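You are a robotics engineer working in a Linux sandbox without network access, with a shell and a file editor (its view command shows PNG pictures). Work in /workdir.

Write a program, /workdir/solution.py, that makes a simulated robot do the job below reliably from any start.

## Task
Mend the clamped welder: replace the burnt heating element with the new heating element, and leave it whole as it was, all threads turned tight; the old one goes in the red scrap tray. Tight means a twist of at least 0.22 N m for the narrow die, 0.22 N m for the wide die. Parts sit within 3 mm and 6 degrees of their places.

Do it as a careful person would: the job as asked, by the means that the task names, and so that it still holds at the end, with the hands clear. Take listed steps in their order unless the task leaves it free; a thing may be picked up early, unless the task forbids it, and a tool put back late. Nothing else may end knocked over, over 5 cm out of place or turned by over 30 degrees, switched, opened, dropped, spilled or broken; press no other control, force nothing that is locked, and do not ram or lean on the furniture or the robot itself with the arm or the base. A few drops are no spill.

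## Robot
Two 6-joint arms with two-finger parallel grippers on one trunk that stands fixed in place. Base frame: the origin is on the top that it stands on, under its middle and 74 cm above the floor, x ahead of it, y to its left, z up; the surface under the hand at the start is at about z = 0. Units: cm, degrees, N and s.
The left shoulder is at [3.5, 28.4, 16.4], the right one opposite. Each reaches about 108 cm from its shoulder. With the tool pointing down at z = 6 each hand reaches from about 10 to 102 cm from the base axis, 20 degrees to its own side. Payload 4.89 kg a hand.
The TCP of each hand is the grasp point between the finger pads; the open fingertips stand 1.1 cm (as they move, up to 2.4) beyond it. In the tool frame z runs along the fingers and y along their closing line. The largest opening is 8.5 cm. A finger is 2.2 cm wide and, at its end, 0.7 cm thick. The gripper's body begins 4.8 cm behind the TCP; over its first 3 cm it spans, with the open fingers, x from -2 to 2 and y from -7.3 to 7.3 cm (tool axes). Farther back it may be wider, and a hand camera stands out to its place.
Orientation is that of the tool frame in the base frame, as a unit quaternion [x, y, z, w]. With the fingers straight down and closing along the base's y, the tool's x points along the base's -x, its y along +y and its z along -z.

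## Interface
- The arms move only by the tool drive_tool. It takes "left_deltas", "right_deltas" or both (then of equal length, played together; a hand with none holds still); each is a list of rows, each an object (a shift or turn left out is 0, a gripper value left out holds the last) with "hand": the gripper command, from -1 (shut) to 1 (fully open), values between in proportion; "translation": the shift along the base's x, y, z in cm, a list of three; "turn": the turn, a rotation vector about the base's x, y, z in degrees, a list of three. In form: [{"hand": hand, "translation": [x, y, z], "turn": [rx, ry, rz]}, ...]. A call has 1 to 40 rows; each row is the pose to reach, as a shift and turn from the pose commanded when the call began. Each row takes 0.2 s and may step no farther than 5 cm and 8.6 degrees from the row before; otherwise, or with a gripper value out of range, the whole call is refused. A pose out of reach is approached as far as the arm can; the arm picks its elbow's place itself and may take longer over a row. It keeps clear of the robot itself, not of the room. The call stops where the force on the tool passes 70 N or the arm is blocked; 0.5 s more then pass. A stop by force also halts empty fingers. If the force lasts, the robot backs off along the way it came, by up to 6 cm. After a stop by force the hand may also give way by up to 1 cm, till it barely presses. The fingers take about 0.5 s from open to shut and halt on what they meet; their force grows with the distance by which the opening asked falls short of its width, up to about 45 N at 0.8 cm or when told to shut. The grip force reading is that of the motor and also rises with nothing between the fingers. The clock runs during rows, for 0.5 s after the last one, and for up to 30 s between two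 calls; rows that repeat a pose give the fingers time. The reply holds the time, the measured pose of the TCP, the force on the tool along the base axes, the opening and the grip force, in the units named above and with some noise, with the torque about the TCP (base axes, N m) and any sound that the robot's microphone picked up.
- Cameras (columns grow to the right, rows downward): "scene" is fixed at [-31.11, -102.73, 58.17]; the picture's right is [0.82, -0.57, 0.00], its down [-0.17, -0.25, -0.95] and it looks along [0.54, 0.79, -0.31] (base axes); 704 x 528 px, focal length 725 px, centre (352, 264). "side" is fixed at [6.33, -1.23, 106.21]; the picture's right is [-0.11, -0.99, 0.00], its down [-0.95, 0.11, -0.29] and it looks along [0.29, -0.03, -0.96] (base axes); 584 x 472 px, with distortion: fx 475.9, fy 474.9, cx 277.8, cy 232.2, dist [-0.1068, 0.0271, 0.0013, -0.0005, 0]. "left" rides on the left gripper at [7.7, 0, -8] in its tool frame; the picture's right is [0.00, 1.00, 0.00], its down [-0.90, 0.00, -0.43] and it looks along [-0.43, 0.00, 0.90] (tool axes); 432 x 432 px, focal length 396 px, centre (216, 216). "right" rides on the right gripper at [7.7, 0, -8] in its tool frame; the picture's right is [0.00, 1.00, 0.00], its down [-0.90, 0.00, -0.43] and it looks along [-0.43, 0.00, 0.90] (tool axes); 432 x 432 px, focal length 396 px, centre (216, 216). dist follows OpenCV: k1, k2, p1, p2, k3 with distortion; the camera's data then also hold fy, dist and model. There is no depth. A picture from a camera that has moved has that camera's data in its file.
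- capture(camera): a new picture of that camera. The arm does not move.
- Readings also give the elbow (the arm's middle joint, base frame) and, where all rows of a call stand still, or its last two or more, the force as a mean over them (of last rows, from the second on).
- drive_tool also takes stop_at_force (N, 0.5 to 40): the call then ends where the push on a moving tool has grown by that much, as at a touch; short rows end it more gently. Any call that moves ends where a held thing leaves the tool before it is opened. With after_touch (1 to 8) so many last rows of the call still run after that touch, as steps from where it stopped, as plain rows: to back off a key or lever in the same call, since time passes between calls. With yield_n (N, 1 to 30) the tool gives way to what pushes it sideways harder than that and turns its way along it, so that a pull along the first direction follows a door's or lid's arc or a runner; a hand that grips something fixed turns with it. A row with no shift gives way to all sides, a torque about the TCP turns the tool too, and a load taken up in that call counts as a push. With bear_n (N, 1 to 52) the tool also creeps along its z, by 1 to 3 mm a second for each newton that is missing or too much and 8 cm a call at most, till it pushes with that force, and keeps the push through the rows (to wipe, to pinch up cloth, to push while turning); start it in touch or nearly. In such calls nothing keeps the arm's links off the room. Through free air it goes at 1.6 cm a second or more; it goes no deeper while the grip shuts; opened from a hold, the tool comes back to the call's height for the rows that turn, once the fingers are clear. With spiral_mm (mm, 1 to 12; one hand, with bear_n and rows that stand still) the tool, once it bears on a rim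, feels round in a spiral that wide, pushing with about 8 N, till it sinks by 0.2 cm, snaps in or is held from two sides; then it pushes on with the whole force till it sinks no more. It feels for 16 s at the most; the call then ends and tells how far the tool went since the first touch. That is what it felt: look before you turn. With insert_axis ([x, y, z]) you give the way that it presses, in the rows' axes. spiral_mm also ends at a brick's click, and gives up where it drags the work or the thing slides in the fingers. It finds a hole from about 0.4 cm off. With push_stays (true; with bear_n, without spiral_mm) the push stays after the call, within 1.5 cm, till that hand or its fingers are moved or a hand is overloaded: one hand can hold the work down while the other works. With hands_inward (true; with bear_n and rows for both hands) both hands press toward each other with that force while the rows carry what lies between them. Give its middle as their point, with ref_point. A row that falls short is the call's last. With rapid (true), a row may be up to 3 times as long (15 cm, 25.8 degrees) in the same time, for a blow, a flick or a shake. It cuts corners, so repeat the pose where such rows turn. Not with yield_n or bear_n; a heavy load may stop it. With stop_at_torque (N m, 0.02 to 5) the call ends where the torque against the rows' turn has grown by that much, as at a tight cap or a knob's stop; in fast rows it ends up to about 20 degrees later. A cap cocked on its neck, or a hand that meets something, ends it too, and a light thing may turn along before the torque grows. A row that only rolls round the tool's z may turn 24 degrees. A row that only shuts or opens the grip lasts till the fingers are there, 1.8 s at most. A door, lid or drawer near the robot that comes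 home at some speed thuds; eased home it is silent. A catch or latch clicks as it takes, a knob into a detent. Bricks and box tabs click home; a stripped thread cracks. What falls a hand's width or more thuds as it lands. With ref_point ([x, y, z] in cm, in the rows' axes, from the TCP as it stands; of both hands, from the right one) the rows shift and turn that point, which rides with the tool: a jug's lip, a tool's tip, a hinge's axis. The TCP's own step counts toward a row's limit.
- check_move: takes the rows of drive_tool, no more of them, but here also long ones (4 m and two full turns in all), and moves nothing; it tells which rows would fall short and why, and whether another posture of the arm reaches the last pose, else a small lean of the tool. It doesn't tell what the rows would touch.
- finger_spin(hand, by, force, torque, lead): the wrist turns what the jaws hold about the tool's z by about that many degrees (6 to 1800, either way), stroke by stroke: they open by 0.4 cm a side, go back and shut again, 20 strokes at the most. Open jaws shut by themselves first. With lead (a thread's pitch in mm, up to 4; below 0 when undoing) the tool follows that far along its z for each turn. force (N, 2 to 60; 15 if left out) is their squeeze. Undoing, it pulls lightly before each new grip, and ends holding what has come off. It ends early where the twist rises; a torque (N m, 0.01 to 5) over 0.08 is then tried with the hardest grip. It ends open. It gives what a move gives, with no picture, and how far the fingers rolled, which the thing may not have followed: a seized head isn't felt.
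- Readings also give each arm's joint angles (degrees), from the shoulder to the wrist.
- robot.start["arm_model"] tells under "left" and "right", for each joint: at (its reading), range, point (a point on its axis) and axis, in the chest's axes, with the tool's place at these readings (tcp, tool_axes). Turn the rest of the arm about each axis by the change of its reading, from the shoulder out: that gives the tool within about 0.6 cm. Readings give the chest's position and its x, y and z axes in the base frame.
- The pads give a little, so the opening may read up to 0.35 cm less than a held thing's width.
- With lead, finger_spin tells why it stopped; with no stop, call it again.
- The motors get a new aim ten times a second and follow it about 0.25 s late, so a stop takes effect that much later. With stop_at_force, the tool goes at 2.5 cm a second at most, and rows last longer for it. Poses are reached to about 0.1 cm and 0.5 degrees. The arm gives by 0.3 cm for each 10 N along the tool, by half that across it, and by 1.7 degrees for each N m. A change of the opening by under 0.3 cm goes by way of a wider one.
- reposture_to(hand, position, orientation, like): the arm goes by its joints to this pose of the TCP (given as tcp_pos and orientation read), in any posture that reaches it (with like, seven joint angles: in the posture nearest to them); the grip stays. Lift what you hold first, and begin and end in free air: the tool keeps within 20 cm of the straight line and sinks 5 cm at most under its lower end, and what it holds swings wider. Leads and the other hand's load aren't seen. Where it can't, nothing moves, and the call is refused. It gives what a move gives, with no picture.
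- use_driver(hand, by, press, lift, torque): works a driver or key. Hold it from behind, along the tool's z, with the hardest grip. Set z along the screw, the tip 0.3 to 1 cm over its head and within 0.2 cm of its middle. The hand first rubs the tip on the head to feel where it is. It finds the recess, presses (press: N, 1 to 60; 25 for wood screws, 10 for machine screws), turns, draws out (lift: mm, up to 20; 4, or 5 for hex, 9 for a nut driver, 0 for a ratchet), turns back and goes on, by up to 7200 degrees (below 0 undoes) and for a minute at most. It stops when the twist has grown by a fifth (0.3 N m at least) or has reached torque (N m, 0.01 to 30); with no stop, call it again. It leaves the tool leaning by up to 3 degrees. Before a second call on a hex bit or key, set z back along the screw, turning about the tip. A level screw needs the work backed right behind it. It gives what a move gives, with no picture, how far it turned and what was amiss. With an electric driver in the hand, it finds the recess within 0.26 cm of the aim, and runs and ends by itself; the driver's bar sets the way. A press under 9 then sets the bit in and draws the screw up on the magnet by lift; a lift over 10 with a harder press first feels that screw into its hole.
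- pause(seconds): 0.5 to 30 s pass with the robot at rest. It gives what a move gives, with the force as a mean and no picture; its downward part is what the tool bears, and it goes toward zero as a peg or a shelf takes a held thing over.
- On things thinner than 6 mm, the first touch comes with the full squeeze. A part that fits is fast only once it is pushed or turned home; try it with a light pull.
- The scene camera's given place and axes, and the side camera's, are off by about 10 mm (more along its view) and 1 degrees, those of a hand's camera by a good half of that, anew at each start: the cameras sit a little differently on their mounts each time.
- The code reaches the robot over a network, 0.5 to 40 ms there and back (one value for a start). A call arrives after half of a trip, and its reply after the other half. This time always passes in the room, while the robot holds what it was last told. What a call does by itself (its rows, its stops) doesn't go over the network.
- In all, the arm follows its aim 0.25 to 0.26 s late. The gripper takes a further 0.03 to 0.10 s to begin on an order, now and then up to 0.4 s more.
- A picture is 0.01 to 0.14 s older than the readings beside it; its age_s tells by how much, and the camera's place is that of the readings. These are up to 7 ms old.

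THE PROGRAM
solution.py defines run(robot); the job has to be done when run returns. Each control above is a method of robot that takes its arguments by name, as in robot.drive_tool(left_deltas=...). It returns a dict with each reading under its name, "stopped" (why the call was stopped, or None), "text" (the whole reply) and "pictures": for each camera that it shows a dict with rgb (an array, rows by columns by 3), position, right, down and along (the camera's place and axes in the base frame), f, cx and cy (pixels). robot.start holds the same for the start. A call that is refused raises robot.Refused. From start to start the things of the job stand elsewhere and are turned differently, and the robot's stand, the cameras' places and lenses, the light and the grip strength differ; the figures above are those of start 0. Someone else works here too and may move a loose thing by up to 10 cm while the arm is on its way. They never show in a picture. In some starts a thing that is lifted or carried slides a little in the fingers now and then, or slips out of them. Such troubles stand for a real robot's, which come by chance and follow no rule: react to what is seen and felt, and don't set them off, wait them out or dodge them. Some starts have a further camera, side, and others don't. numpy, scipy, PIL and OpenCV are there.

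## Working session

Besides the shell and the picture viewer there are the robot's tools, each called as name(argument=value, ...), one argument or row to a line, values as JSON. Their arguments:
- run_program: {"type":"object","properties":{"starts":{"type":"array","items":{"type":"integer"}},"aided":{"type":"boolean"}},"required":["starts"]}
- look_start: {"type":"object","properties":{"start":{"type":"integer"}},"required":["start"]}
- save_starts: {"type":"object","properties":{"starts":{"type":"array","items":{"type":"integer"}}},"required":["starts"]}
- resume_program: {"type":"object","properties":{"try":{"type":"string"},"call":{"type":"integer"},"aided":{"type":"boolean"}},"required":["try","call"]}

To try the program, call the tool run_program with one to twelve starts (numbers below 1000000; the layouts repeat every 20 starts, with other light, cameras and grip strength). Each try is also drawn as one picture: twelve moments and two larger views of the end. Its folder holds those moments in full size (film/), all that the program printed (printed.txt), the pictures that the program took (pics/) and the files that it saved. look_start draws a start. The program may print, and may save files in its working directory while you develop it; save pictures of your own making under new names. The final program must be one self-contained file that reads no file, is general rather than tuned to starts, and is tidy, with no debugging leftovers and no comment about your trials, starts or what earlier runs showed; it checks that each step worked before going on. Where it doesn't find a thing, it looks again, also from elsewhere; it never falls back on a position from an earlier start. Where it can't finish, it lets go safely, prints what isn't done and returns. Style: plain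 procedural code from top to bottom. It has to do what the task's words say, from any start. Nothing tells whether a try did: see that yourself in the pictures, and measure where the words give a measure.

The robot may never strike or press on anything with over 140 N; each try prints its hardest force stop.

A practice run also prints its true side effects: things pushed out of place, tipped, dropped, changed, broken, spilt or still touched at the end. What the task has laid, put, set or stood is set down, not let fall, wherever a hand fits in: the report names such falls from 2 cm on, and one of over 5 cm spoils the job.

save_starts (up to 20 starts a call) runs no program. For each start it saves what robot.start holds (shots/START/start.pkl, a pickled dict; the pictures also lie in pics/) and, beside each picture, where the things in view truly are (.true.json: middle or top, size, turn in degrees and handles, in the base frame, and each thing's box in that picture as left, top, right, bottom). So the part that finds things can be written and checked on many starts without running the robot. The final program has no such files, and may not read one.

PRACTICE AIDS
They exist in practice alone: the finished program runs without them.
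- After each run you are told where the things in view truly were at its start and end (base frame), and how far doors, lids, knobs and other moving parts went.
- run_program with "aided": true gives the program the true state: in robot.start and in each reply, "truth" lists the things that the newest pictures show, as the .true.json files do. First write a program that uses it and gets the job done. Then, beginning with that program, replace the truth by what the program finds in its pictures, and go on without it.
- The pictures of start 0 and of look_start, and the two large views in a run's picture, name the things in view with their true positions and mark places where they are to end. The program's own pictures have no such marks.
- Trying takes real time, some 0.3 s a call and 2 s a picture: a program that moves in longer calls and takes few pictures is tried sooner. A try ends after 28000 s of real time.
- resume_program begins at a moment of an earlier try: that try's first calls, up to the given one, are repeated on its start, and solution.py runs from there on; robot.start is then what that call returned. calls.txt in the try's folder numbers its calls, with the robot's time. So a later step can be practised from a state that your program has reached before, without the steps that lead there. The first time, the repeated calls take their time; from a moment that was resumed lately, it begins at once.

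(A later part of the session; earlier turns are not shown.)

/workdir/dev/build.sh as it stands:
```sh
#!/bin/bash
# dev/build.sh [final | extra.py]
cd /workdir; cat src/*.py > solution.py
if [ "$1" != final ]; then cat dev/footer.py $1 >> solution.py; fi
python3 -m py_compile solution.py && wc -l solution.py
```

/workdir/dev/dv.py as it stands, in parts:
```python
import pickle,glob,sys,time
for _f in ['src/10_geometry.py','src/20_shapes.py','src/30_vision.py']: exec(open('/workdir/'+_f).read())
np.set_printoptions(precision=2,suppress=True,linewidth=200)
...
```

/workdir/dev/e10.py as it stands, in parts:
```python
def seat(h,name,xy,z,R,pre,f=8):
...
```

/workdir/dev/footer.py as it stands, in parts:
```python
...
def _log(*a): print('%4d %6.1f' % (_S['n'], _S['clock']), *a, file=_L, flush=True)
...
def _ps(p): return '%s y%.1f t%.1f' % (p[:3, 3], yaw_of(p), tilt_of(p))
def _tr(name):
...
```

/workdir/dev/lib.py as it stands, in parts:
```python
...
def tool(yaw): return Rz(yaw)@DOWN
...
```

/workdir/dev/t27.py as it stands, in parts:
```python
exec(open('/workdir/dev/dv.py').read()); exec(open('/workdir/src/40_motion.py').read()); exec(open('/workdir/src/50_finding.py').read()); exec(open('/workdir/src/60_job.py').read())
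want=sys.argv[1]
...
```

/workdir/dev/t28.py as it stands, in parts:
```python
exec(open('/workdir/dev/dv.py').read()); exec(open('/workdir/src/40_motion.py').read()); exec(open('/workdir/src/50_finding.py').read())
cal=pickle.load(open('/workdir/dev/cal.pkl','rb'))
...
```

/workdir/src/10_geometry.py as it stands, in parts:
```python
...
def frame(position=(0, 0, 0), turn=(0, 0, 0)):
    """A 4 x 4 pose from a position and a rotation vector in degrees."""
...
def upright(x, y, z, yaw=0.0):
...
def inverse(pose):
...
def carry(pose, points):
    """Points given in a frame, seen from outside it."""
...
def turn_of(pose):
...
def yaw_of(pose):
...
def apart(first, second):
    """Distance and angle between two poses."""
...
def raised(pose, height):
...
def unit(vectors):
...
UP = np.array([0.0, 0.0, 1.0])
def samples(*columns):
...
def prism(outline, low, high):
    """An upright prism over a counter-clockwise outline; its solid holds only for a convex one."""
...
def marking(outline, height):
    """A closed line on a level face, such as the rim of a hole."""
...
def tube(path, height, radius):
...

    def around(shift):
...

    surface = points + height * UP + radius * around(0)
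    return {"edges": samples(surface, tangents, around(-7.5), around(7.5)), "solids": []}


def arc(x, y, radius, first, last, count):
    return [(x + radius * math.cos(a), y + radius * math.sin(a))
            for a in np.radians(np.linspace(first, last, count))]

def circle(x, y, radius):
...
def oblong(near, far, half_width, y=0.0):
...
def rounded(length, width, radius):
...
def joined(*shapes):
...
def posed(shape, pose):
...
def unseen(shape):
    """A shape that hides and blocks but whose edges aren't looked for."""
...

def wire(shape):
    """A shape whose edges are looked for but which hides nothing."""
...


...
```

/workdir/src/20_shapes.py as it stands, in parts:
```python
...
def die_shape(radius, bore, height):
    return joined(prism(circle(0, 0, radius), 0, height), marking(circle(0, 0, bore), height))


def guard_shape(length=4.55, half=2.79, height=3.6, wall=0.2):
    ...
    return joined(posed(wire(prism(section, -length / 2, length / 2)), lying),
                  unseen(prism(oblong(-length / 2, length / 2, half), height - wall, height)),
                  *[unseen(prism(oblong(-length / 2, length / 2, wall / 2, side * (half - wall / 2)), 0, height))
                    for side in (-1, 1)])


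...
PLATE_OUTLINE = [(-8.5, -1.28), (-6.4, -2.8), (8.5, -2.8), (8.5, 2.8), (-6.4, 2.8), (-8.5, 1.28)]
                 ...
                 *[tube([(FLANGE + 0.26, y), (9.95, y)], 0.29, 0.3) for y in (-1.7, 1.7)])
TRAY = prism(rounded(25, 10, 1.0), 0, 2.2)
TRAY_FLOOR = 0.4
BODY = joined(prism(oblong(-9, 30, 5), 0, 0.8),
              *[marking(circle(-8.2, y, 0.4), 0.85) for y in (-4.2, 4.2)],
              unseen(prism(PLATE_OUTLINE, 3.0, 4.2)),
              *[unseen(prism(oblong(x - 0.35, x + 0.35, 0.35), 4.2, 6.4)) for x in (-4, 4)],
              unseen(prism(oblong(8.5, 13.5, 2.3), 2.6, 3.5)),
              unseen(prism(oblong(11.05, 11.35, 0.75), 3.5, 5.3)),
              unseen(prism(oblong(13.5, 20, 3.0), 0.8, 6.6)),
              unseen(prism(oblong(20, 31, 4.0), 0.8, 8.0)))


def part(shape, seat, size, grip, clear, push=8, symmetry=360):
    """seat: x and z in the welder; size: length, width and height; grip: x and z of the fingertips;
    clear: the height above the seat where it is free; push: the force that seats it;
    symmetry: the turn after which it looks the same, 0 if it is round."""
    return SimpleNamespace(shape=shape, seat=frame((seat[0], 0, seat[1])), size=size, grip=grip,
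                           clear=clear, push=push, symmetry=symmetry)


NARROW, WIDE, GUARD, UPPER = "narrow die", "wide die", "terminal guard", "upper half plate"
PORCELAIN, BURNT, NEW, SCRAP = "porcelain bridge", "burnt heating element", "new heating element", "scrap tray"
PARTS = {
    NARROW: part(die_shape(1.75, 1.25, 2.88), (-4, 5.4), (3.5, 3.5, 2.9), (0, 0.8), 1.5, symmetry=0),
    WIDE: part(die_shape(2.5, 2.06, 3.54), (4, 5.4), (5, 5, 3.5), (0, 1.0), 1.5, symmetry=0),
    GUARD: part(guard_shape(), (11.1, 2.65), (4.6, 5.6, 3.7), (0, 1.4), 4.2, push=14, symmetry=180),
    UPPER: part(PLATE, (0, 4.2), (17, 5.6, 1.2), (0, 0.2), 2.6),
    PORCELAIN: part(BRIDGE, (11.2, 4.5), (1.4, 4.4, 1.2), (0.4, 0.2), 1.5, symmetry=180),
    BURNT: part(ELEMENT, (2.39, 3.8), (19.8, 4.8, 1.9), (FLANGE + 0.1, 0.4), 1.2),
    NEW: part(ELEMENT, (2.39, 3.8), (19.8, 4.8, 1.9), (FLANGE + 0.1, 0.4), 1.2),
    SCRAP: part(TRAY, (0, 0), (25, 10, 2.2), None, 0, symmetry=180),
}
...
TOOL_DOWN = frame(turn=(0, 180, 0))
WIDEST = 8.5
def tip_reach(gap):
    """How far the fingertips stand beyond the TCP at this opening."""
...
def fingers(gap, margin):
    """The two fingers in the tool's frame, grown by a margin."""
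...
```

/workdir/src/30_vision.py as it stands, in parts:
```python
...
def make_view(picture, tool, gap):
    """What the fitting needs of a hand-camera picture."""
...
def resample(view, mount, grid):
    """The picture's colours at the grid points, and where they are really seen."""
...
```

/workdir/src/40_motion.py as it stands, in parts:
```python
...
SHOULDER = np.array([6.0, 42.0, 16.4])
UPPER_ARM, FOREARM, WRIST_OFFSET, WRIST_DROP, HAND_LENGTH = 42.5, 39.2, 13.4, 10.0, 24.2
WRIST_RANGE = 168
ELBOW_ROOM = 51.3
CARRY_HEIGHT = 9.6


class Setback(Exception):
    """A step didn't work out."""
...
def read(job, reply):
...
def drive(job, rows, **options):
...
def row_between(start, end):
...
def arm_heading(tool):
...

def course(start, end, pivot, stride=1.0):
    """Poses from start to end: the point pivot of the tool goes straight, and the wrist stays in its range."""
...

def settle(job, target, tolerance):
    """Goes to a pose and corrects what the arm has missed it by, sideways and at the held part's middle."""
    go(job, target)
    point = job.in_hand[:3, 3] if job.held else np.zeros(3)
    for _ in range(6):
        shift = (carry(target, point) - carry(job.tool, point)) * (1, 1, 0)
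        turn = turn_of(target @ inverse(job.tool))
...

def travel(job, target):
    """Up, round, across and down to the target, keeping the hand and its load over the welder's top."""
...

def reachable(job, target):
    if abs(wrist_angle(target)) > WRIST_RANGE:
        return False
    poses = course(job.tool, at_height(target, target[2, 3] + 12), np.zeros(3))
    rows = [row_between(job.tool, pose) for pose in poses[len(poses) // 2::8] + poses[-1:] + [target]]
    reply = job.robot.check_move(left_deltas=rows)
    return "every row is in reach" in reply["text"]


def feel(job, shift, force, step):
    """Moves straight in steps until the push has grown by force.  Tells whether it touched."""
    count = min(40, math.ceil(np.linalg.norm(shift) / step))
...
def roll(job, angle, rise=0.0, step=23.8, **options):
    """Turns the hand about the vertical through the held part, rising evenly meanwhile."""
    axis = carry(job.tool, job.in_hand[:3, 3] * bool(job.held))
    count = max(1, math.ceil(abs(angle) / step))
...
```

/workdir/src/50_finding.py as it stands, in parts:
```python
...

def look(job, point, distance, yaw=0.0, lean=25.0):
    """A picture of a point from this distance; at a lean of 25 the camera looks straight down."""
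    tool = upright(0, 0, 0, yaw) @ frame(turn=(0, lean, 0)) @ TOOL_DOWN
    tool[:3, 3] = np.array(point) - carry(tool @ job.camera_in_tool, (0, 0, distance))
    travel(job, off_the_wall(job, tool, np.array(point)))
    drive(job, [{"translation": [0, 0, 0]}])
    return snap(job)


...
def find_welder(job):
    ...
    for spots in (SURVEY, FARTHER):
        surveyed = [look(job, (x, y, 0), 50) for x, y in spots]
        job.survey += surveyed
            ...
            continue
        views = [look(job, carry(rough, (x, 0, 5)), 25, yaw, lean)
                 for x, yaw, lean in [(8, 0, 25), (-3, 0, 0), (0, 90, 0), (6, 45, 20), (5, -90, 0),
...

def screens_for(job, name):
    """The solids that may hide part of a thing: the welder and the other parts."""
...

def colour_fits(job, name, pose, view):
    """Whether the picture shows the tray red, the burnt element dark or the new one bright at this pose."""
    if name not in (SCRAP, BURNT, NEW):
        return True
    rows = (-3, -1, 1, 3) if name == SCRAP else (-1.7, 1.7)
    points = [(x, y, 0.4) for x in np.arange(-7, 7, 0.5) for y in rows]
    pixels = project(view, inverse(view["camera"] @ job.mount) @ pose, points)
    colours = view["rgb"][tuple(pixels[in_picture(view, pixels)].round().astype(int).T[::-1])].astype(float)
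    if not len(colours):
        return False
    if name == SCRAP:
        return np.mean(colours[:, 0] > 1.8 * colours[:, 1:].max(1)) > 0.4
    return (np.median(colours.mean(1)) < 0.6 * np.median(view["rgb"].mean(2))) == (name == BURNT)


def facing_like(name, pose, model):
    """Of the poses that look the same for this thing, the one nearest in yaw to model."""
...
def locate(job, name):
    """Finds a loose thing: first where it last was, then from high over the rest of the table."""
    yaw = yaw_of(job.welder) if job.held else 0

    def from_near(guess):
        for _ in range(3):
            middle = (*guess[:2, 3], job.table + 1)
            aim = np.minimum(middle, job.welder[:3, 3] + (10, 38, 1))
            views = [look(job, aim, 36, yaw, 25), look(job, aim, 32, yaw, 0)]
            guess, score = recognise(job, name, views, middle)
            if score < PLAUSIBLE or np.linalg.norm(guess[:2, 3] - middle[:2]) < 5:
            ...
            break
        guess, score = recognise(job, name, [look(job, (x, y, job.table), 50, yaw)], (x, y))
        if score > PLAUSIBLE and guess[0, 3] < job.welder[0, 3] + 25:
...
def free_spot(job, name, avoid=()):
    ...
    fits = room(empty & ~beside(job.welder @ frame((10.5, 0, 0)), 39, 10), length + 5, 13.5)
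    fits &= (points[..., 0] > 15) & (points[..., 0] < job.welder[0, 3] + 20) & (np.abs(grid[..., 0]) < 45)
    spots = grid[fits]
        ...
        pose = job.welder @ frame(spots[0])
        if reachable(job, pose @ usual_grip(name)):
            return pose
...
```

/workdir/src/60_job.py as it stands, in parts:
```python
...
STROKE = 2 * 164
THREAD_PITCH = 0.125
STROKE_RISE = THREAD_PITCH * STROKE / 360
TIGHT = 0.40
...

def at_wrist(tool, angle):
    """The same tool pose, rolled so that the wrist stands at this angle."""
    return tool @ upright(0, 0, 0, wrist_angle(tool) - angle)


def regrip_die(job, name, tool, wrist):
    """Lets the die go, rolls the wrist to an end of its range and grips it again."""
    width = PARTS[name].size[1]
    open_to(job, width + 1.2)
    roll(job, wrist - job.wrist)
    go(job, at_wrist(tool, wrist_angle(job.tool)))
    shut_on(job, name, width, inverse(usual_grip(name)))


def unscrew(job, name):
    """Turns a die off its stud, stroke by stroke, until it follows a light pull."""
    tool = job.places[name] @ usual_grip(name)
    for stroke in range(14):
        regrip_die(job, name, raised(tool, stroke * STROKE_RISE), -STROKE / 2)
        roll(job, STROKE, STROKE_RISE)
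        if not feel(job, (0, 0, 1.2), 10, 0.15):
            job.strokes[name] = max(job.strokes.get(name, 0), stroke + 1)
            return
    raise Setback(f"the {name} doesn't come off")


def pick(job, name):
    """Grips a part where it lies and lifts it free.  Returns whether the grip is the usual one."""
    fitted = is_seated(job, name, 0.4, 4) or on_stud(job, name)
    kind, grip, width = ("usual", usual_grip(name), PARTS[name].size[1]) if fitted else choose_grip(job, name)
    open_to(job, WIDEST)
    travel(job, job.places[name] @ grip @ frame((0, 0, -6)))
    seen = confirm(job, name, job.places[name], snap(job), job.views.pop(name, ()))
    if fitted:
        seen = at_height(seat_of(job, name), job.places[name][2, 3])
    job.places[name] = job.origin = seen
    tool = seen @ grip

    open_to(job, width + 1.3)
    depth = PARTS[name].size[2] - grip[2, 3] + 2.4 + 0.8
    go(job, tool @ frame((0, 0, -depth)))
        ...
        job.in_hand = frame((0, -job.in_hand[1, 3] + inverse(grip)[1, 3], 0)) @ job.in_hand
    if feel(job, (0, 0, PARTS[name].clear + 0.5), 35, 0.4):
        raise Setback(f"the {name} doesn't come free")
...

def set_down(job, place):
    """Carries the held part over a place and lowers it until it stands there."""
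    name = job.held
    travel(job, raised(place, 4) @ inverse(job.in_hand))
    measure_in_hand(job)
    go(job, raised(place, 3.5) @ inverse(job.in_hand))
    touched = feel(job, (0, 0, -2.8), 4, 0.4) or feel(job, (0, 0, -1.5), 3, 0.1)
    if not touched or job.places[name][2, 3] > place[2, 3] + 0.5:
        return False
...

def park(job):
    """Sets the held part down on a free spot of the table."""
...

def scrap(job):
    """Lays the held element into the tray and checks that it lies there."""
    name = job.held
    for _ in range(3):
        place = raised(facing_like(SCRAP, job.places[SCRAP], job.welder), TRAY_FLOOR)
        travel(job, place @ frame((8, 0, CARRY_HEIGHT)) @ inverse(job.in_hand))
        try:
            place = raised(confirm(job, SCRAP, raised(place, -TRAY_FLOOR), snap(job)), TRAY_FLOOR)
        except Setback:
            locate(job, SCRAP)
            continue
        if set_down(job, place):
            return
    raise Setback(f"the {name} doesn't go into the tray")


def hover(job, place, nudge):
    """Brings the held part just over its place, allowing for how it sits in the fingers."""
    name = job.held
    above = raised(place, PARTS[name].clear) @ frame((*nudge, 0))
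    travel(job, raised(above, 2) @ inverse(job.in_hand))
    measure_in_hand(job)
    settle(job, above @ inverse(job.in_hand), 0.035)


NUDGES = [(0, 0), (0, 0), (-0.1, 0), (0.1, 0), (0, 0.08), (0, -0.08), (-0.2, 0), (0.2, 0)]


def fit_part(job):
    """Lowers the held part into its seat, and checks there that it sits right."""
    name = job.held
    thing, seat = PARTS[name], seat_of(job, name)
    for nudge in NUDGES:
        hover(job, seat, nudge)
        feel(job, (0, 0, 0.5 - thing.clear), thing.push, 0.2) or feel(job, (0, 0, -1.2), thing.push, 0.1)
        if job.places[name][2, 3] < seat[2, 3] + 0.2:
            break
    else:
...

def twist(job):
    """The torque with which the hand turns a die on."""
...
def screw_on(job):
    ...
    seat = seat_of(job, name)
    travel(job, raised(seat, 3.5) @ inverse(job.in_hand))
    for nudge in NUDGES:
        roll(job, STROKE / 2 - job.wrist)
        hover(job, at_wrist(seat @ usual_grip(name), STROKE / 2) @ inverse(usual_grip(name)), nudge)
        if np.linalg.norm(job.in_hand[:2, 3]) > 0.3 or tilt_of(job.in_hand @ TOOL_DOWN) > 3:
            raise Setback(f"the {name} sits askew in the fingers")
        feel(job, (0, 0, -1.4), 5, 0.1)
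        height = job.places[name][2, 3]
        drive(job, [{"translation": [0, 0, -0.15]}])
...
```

View /workdir/dev/v1.png

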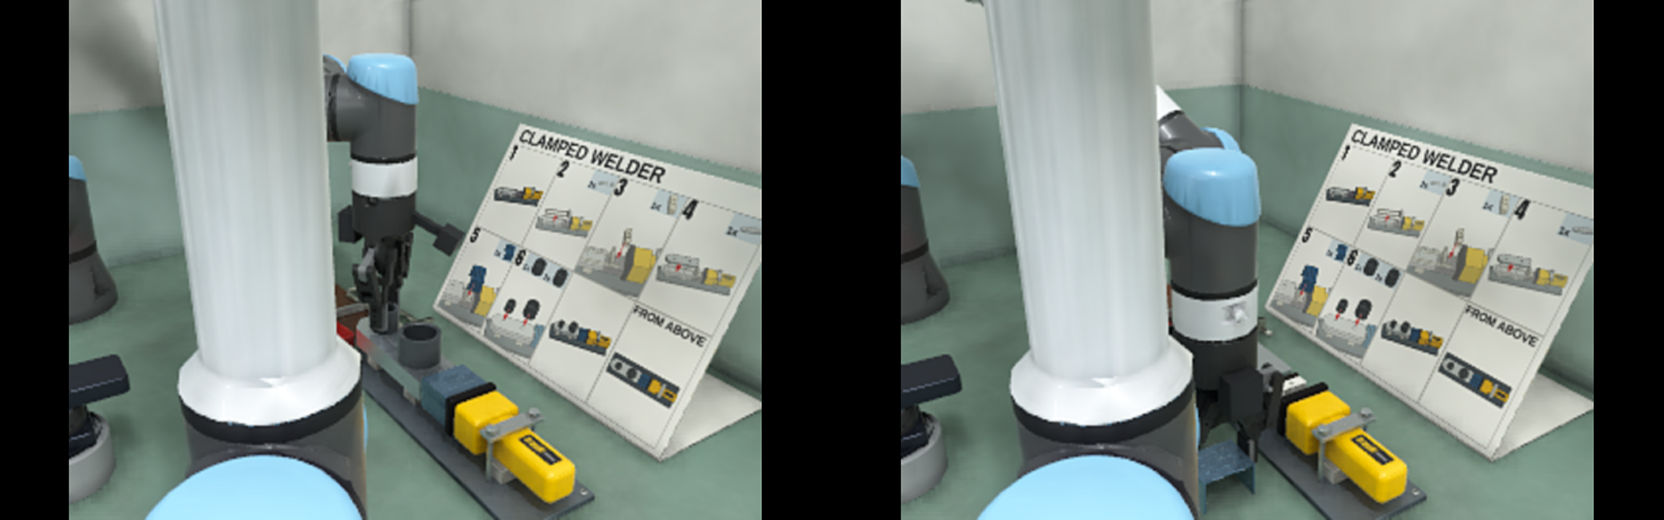

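```bash
cd /workdir; cp -r src dev/src_021; python3 - <<'E'
import re
def sub(f,a,b,n=1):
    s=open(f).read(); assert s.count(a)>=1,(f,a); open(f,'w').write(s.replace(a,b) if n==0 else s.replace(a,b,n))
g='src/10_geometry.py'
sub(g,'''    surface = points + height * UP + radius * around(0)
    return {"edges": samples(surface, tangents, around(-7.5), around(7.5)), "solids": []}
''','''    surface = points + height * UP + radius * around(0)
    core, solids = 0.7 * radius, []
    for start, end in zip(np.array(path), np.array(path[1:])):
        side = core * unit(end - start)[::-1] * (-1, 1)
        solids += prism([start - side, end - side, end + side, start + side], height - core, height + core)["solids"]
    return {"edges": samples(surface, tangents, around(-7.5), around(7.5)), "solids": solids}
''')
s=open(g).read()
s+='''

def tops(points, solids, margin=0.0):
    """For each point, the top of the highest solid over or under it; the solids are grown by margin."""
    top = np.full(len(points), -np.inf)
    for planes in solids:
        slopes = planes[:, 2] + 1e-9
        levels = (margin - planes[:, 3] - points[:, :2] @ planes[:, :2].T) / slopes
        low, high = levels[:, slopes < 0].max(1), levels[:, slopes > 0].min(1)
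        top = np.where(low < high, np.maximum(top, high), top)
    return top


def lattice(low, high, step=1.0):
    """Points that fill a box."""
    ticks = [np.linspace(first, last, 2 + int((last - first) / step)) for first, last in zip(low, high)]
    return np.stack(np.meshgrid(*ticks), axis=-1).reshape(-1, 3)
'''
open(g,'w').write(s)

h='src/20_shapes.py'
sub(h,'''TRAY = prism(rounded(25, 10, 1.0), 0, 2.2)
TRAY_FLOOR = 0.4
''','''TRAY_FLOOR = 0.4
TRAY = joined(wire(prism(rounded(25, 10, 1.0), 0, 2.2)), block(-12, 12, 4.6, 0, TRAY_FLOOR),
              *[block(-12, 12, 0.25, 0, 2.2, y) for y in (-4.7, 4.7)],
              *[block(x - 0.25, x + 0.25, 4.5, 0, 2.2) for x in (-12.2, 12.2)])
''')
sub(h,'''              unseen(prism(PLATE_OUTLINE, 3.0, 4.2)),
              *[unseen(prism(oblong(x - 0.35, x + 0.35, 0.35), 4.2, 6.4)) for x in (-4, 4)],
              unseen(prism(oblong(8.5, 13.5, 2.3), 2.6, 3.5)),
              unseen(prism(oblong(11.05, 11.35, 0.75), 3.5, 5.3)),
              unseen(prism(oblong(13.5, 20, 3.0), 0.8, 6.6)),
              unseen(prism(oblong(20, 31, 4.0), 0.8, 8.0)))
''','''              unseen(prism(PLATE_OUTLINE, 3.0, 4.2)),
              *[block(x - 0.35, x + 0.35, 0.35, 4.2, 6.4) for x in (-4, 4)],
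              block(8.5, 13.6, 2.3, 2.6, 3.6), block(11.05, 11.35, 0.75, 3.6, 5.3),
              block(13.6, 20, 3.0, 0.8, 6.6), block(20, 31, 4.0, 0.8, 8.0))
''')
sub(h,'''                  unseen(prism(oblong(-length / 2, length / 2, half), height - wall, height)),
                  *[unseen(prism(oblong(-length / 2, length / 2, wall / 2, side * (half - wall / 2)), 0, height))
                    for side in (-1, 1)])
''','''                  block(-length / 2, length / 2, half, height - wall, height),
                  *[block(-length / 2, length / 2, wall / 2, 0, height, side * (half - wall / 2)) for side in (-1, 1)])
''')
sub(g,'''def wire(shape):''','''def block(near, far, half_width, low, high, y=0.0):
    return unseen(prism(oblong(near, far, half_width, y), low, high))


def wire(shape):''')
sub(h,'''    return joined(prism(circle(0, 0, radius), 0, height), marking(circle(0, 0, bore), height))''',
'''    return joined(prism(circle(0, 0, radius), 0, height),
                  marking(circle(0, 0, bore), height), marking(circle(0, 0, 0.4), 0))''')
sub(h,'''def part(shape, seat, size, grip, clear, push=8, symmetry=360):
    """seat: x and z in the welder; size: length, width and height; grip: x and z of the fingertips;
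    clear: the height above the seat where it is free; push: the force that seats it;
    symmetry: the turn after which it looks the same, 0 if it is round."""
    return SimpleNamespace(shape=shape, seat=frame((seat[0], 0, seat[1])), size=size, grip=grip,
                           clear=clear, push=push, symmetry=symmetry)
''','''def part(shape, seat, size, grip, push=8, symmetry=360):
    """seat: x and z in the welder; size: length, width and height; grip: x and z of the fingertips;
    push: the force that seats it; symmetry: the turn after which it looks the same, 0 if it is round."""
    bulk = lattice((-size[0] / 2, -size[1] / 2, 0), (size[0] / 2, size[1] / 2, size[2]))
    return SimpleNamespace(shape=shape, seat=frame((seat[0], 0, seat[1])), size=size, bulk=bulk, grip=grip,
                           push=push, symmetry=symmetry)
''')
sub(h,'(0, 0.8), 1.5, symmetry=0)','(0, 0.8), symmetry=0)')
sub(h,'(0, 1.0), 1.5, symmetry=0)','(0, 1.0), symmetry=0)')
sub(h,'(0, 1.4), 4.2, push','(0, 1.4), push')
sub(h,'(0, 0.2), 2.6)','(0, 0.2))')
sub(h,'(0.4, 0.2), 1.5, sym','(0.4, 0.2), sym')
sub(h,'0.4), 1.2),','0.4)),',0)
sub(h,'None, 0, sym','None, sym')
s=open(h).read()
s+='''

def hand_points(gap):
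    """Points on the fingers, the palm, the camera and the wrist, in the tool's frame."""
    finger = lattice((-1.1, 0, -7), (1.1, 1, 0), 0.8)
    finger[:, 1] = gap / 2 + finger[:, 1] * np.interp(finger[:, 2], (-4.5, -2, 0), (3.3, 1.3, 0.7))
    finger[:, 2] += tip_reach(gap)
    return np.concatenate([finger, finger * (1, -1, 1), lattice((-2, -7.3, -7.8), (2, 7.3, -4.8), 2.5),
                           lattice((5, -2.2, -12), (10, 2.2, -7), 2.5), lattice((-5.5, -4, -24), (4, 4, -9), 4.5)])
'''
open(h,'w').write(s)

m='src/40_motion.py'
s=open(m).read()
a=s.index('def course('); b=s.index('def settle(')
s=s[:a]+'''def at_wrist(tool, angle):
    """The same tool pose, rolled so that the wrist stands at this angle."""
    return tool @ upright(0, 0, 0, wrist_angle(tool) - angle)


def pivot_of(job):
    """The point of the tool that moves straight: the middle of the held part, or else the TCP."""
    return job.in_hand[:3, 3] * bool(job.held)


def course(start, end, pivot, step=3.5, turn=7.5):
    """Poses from start to end: the point pivot of the tool goes straight, and the wrist stays in its range."""
    swing = wrist_angle(end) + arm_heading(end) - wrist_angle(start) - arm_heading(start)
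    lean = turn_of(inverse(upright(0, 0, 0, swing) @ start) @ end)
    first, last = carry(start, pivot), carry(end, pivot)
    count = math.ceil(max(np.linalg.norm(last - first) / step, (abs(swing) + np.linalg.norm(lean)) / turn) - 0.01)
    poses = []
    for share in np.arange(1, count + 1) / max(count, 1):
        pose = upright(0, 0, 0, swing * share) @ start @ frame(turn=lean * share)
        pose[:3, 3] += first + (last - first) * share - carry(pose, pivot)
        poses.append(pose)
    return poses


def route(job, targets, step=3.5):
    return [off_the_wall(job, pose, pose[:3, 3]) for start, end in zip([job.tool, *targets], targets)
            for pose in course(start, end, pivot_of(job), step)]


def go(job, *targets):
    """Moves through the targets and comes to rest."""
    poses = [job.tool]
    for pose in route(job, targets):
        poses += course(poses[-1], pose, pivot_of(job), 3.7, 7.9)
    poses.append(poses[-1])
    for first in range(0, len(poses) - 1, 22):
        if not drive(job, [row_between(poses[first], pose) for pose in poses[first + 1:first + 23]]):
            raise Setback("the arm was stopped on its way")
    distance, angle = apart(job.tool, poses[-1])
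    if distance > 1.5 or angle > 5:
        raise Setback("the arm fell short of its aim")


'''+s[b:]
s=s.replace("    point = job.in_hand[:3, 3] if job.held else np.zeros(3)\n    for _ in range(6):\n        shift = (carry(target, point) - carry(job.tool, point)) * (1, 1, 0)","    for _ in range(6):\n        shift = (carry(target, pivot_of(job)) - carry(job.tool, pivot_of(job))) * (1, 1, 0)")
s=s.replace("carry(job.tool, job.in_hand[:3, 3] * bool(job.held))","carry(job.tool, pivot_of(job))")
a=s.index('def travel('); b=s.index('def reachable(')
s=s[:a]+'''def surroundings(job, name):
    """The solids of the welder and of all the things but this one."""
    others = [posed(PARTS[other].shape, pose) for other, pose in job.places.items() if other != name]
    return joined(posed(BODY, job.welder), *others)["solids"]


def over_everything(job, tool):
    """The pose at the least height where the hand and its load clear all things, even if the load sags."""
    load = carry(tool @ job.in_hand, PARTS[job.held].bulk)
    load[:, 2] -= SAG * np.maximum(np.linalg.norm(load[:, :2] - tool[:2, 3], axis=1) - 4, 0)
    points = np.r_[load, carry(tool, hand_points(job.gap))]
    ground = np.maximum(tops(points, surroundings(job, job.held), ROOM), job.table + LOW)
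    return raised(tool, (ground - points[:, 2]).max())


def in_lane(pose, x):
    """The leaflet stands behind the welder, so turns and sideways ways are made no farther out than x."""
    return frame((min(0, x - pose[0, 3]), 0, 0)) @ pose


def travel(job, target):
    """Takes the empty hand up, across and down to the target."""
    height = max(job.table + HIGH, job.tool[2, 3], target[2, 3])
    ends = [at_height(job.tool, height), at_height(target, height)]
    far = job.welder is not None and abs(target[1, 3] - job.tool[1, 3]) > 10
    go(job, ends[0], *[in_lane(pose, job.welder[0, 3] + 9) for pose in ends if far], ends[1], target)


def transport(job, place):
    """Carries the held part over a place, low over what lies on the way, and turns it at the lower end."""
    grip = inverse(job.in_hand)
    ends = [job.tool @ job.in_hand, place]
    if np.linalg.norm((ends[0] - place)[:2, 3]) > 3:
        start, end = [in_lane(pose, job.welder[0, 3]) for pose in ends]
        low, high = sorted((start, end), key=lambda pose: pose[2, 3])
        turned = frame(low[:3, 3] - high[:3, 3]) @ high
        turned = turned @ upright(0, 0, 0, arm_heading(turned @ grip) - arm_heading(high @ grip))
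        ends[1:1] = [start, turned, end]
    poses = route(job, [at_height(pose, ends[0][2, 3]) @ grip for pose in ends[1:]], 1.8)
    poses = [over_everything(job, pose) for pose in [job.tool, *poses]]
    heights = ndimage.maximum_filter1d([pose[2, 3] for pose in poses], 3)
    go(job, *map(at_height, poses, heights), poses[-1])


'''+s[b:]
s=s.replace("CARRY_HEIGHT = 9.6\n","HIGH, LOW, ROOM, SAG = 12.5, 3.0, 1.2, 0.12\n")
open(m,'w').write(s)

f='src/50_finding.py'
s=open(f).read()
a=s.index('def screens_for('); b=s.index('def colour_fits(')
s=s[:a]+s[b:]
s=s.replace('screens_for(','surroundings(')
open(f,'w').write(s)

j='src/60_job.py'
s=open(j).read()
a=s.index('def at_wrist('); b=s.index('def regrip_die(')
s=s[:a]+s[b:]
s=s.replace("if feel(job, (0, 0, PARTS[name].clear + 0.5), 35, 0.4):","if feel(job, (over_everything(job, job.tool) - job.tool)[:3, 3], 35, 0.4):")
s=s.replace('''    travel(job, raised(place, 4) @ inverse(job.in_hand))
    measure_in_hand(job)
    go(job, raised(place, 3.5) @ inverse(job.in_hand))
    touched = feel(job, (0, 0, -2.8), 4, 0.4) or feel(job, (0, 0, -1.5), 3, 0.1)
''','''    transport(job, place)
    measure_in_hand(job)
    transport(job, place)
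    touched = feel(job, (0, 0, 0.7 + (place - job.places[name])[2, 3]), 4, 0.4) or feel(job, (0, 0, -1.5), 3, 0.1)
''')
open(j,'w').write(s)
E
sed -i 's/max(1, math.ceil(np.linalg.norm(shift) \/ step))/X/' src/40_motion.py; grep -n "count = min(40" src/40_motion.py
```

```text
188:    count = min(40, math.ceil(np.linalg.norm(shift) / step))
```

```bash
cd /workdir; python3 - <<'E'
j='src/60_job.py'
s=open(j).read()
a=s.index('def set_down('); b=s.index('def park(')
s=s[:a]+'''def lower(job, place, force):
    """Lowers the held part, slowly at the last, until it bears on something.  Tells whether it does so at the place."""
    way = (place - job.places[job.held])[2, 3]
    touched = feel(job, (0, 0, way + 0.6), force, 0.3) or feel(job, (0, 0, -1.4), force, 0.1)
    return (job.places[job.held] - place)[2, 3] if touched else -math.inf


def set_down(job, place):
    """Carries the held part over a place and lowers it until it stands there."""
    name = job.held
    transport(job, place)
    measure_in_hand(job)
    transport(job, place)
    if abs(lower(job, place, 3.5)) > 0.5:
        return False
    job.places[name] = at_height(upright(*job.places[name][:3, 3], yaw_of(job.places[name])), place[2, 3])
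    release(job)
    return True


'''+s[b:]
a=s.index('def scrap('); b=s.index('def twist(')
s=s[:a]+'''def scrap(job):
    """Lays the held element into the tray."""
    tray = facing_like(SCRAP, job.places[SCRAP], job.welder)
    transport(job, raised(tray, TRAY_FLOOR))
    job.places[SCRAP] = confirm(job, SCRAP, tray, snap(job), job.views.pop(SCRAP, ()))
    if not set_down(job, raised(job.places[SCRAP], TRAY_FLOOR)):
        raise Setback(f"the {job.held} doesn't go into the tray")


def hover(job, place):
    """Brings the held part exactly over a place, allowing for how it sits in the fingers."""
    transport(job, place)
    measure_in_hand(job)
    settle(job, over_everything(job, place @ inverse(job.in_hand)), 0.035)


NUDGES = [frame((x, y, 0)) for x, y in [(0, 0), (0, 0), (-0.1, 0), (0.1, 0), (0, 0.08), (0, -0.08), (-0.2, 0), (0.2, 0)]]


def fit_part(job):
    """Lowers the held part into its seat, and checks there that it sits right."""
    name = job.held
    seat = seat_of(job, name)
    for nudge in NUDGES:
        hover(job, seat @ nudge)
        lower(job, seat, PARTS[name].push)
        if job.places[name][2, 3] < seat[2, 3] + 0.2:
            break
    else:
        raise Setback(f"the {name} doesn't go into its seat")
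    release(job)
    job.places[name] = confirm(job, name, seat, snap(job))
    if not is_seated(job, name):
        raise Setback(f"the {name} doesn't sit right")


'''+s[b:]
s=s.replace('''    travel(job, raised(seat, 3.5) @ inverse(job.in_hand))
    for nudge in NUDGES:
        roll(job, STROKE / 2 - job.wrist)
        hover(job, at_wrist(seat @ usual_grip(name), STROKE / 2) @ inverse(usual_grip(name)), nudge)
''','''    for nudge in NUDGES:
        hover(job, at_wrist(seat @ nudge @ usual_grip(name), STROKE / 2) @ inverse(usual_grip(name)))
''').replace("        feel(job, (0, 0, -1.4), 5, 0.1)\n","        lower(job, raised(seat, THREAD_LENGTH), 5)\n")
s=s.replace("THREAD_PITCH = 0.125\n","THREAD_PITCH, THREAD_LENGTH = 0.125, 0.8\n")
open(j,'w').write(s)

f='src/50_finding.py'
s=open(f).read()
a=s.index('def colour_fits('); b=s.index('def facing_like(')
s=s[:a]+'''def colour_fits(job, name, pose, view):
    """Whether the picture shows the tray red, the burnt element dark or the new one bright at this pose."""
    if name not in (SCRAP, BURNT, NEW):
        return True
    rows = np.arange(-4, 4.1, 0.5) if name == SCRAP else (-1.7, 1.7)
    points = [[(x, y, 0.4) for x in np.arange(-7, 7, 0.25) * (1.6 if name == SCRAP else 1)] for y in rows]
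    colours, seen = resample(view, job.mount, carry(pose, points))
    if seen.sum() < 10:
        return False
    colours = colours[seen].astype(float)
    if name == SCRAP:
        return np.mean(colours[:, 0] > 1.8 * colours[:, 1:].max(1)) > 0.35
    return (np.median(colours.mean(1)) < 0.6 * np.median(view["rgb"].mean(2))) == (name == BURNT)


'''+s[b:]
s=s.replace('''def look(job, point, distance, yaw=0.0, lean=25.0):
    """A picture of a point from this distance; at a lean of 25 the camera looks straight down."""
    tool = upright(0, 0, 0, yaw) @ frame(turn=(0, lean, 0)) @ TOOL_DOWN
    tool[:3, 3] = np.array(point) - carry(tool @ job.camera_in_tool, (0, 0, distance))
    travel(job, off_the_wall(job, tool, np.array(point)))
    drive(job, [{"translation": [0, 0, 0]}])
    return snap(job)
''','''def viewpoint(job, point, distance, yaw=0.0, lean=25.0):
    """The tool's pose for a picture of a point from this distance; at a lean of 25 the camera looks straight down."""
    tool = upright(0, 0, 0, yaw) @ frame(turn=(0, lean, 0)) @ TOOL_DOWN
    tool[:3, 3] = np.array(point) - carry(tool @ job.camera_in_tool, (0, 0, distance))
    return off_the_wall(job, tool, np.array(point))


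def look(job, tool):
    travel(job, tool)
    drive(job, [{"translation": [0, 0, 0]}])
    return snap(job)


def look_round(job, point, distance, count):
    """So many pictures of a point from different sides, as far as the arm gets there."""
    point = np.minimum(point, job.welder[:3, 3] + (8, 38, 9))
    tools = [viewpoint(job, point, distance, yaw, lean)
             for yaw, lean in [(0, 25), (0, 0), (-90, 0), (90, 0), (-160, 10), (-45, 10), (0, 40), (-90, 25)]]
    views = []
    for tool in tools:
        if len(views) < count and reachable(job, tool):
            views.append(look(job, tool))
    return views
''')
s=s.replace("look(job, (x, y, 0), 50)","look(job, viewpoint(job, (x, y, 0), 50))").replace("look(job, carry(rough, (x, 0, 5)), 25, yaw, lean)","look(job, viewpoint(job, carry(rough, (x, 0, 5)), 25, yaw, lean))")
s=s.replace('''    yaw = yaw_of(job.welder) if job.held else 0

''','')
s=s.replace('''            aim = np.minimum(middle, job.welder[:3, 3] + (10, 38, 1))
            views = [look(job, aim, 36, yaw, 25), look(job, aim, 32, yaw, 0)]
''','''            views = look_round(job, middle, 34, 2)
''').replace("[look(job, (x, y, job.table), 50, yaw)]","[look(job, viewpoint(job, (x, y, job.table), 50))]")
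s=s.replace("(np.abs(grid[..., 0]) < 45)","(points[..., 1] > -24) & (grid[..., 0] > -45)")
s=s.replace("if reachable(job, pose @ usual_grip(name)):","if reachable(job, pose @ usual_grip(name)) and reachable(job, raised(pose, 12) @ usual_grip(name)):")
open(f,'w').write(s)

m='src/40_motion.py'
s=open(m).read()
a=s.index('def reachable('); b=s.index('def feel(')
s=s[:a]+'''def reachable(job, target):
    """Whether the arm gets to this pose, with its wrist clear of the back wall and not too near its own shoulder."""
    wrist = carry(target, (0, 0, -HAND_LENGTH))
    if abs(wrist_angle(target)) > WRIST_RANGE or wrist[0] > job.welder[0, 3] + 27 or math.dist(wrist[:2], SHOULDER[:2]) < 19:
        return False
    poses = course(job.tool, at_height(target, max(target[2, 3], job.table + HIGH)), np.zeros(3), 14, 30)
    reply = job.robot.check_move(left_deltas=[row_between(job.tool, pose) for pose in [*poses, target]])
    return "every row is in reach" in reply["text"]


'''+s[b:]
open(m,'w').write(s)
E
cat > dev/x2.py <<'E'

import random as _rd
_drive0 = drive
_H = dict(arm=None)
def drive(job, rows, **o):
    if _H['arm'] is not None and job.held and not o and len(rows) >= 3:
        dist = [np.linalg.norm(r['translation'][:2]) for r in rows]
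        k = next((i for i, d in enumerate(dist) if d >= _H['arm']), None)
        if k is not None:
            _H['arm'] = None
            rows = [dict(r) for r in rows[:k + 3]]
            rows[k]['hand'] = min(1, 2 * (job.gap + 0.9) / WIDEST - 1)
            name, job.held = job.held, None
            _drive0(job, rows); _drive0(job, [{'hand': -1.0}])
            job.places[name] = job.tool @ job.in_hand
            _log('DROP', name, _ps(job.places[name]))
            raise Setback('dropped')
    return _drive0(job, rows, **o)
def _run(robot):
    job = SimpleNamespace(robot=robot, held=None, held_width=0.0, in_hand=np.eye(4), mount=np.eye(4),
                          origin=None, welder=None, table=0.0, bare=None, survey=[], places={}, spots={}, views={}, blocked=[], strokes={})
    read(job, robot.start)
    job.camera_in_tool = inverse(job.tool) @ make_view(robot.start["pictures"]["left"], job.tool, job.gap)["camera"]
    prepare(job)
    _rd.seed(float(job.mount[0, 3]))
    for name in (NARROW, WIDE, GUARD, UPPER, PORCELAIN, BURNT):
        try:
            if name == BURNT: locate(job, SCRAP)
            pick(job, name)
            _H['arm'] = _rd.uniform(-1, 9)
            (scrap if name == BURNT else park)(job)
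        except Setback as e:
            _log('SETBACK', e)
            if job.held or ('dropped' not in str(e) and 'slipped' not in str(e)): return
            go(job, raised(job.tool, 5)); open_to(job, WIDEST)
            p = job.places[name][:3, 3] * (1, 1, 0) + (0, 0, 2)
            vs = look_round(job, p, 34, 4)
            _log('LOST', name, [v['n'] for v in vs], _tr(name))
            t = _S['truth'].get(name)
            if t:
                job.places[name] = upright(*t['centre'][:2], t['foot_top_z'][0], t['yaw'])
                if abs(t['centre'][0] - job.welder[0, 3]) < 3.5: return
E
dev/build.sh dev/x2.py
```

```text
1269 solution.py
```

```bash
cd /workdir; sed -i "/if abs(t\['centre'\]\[0\] - job.welder/d" dev/x2.py; dev/build.sh dev/x2.py
```

```text
1268 solution.py
```

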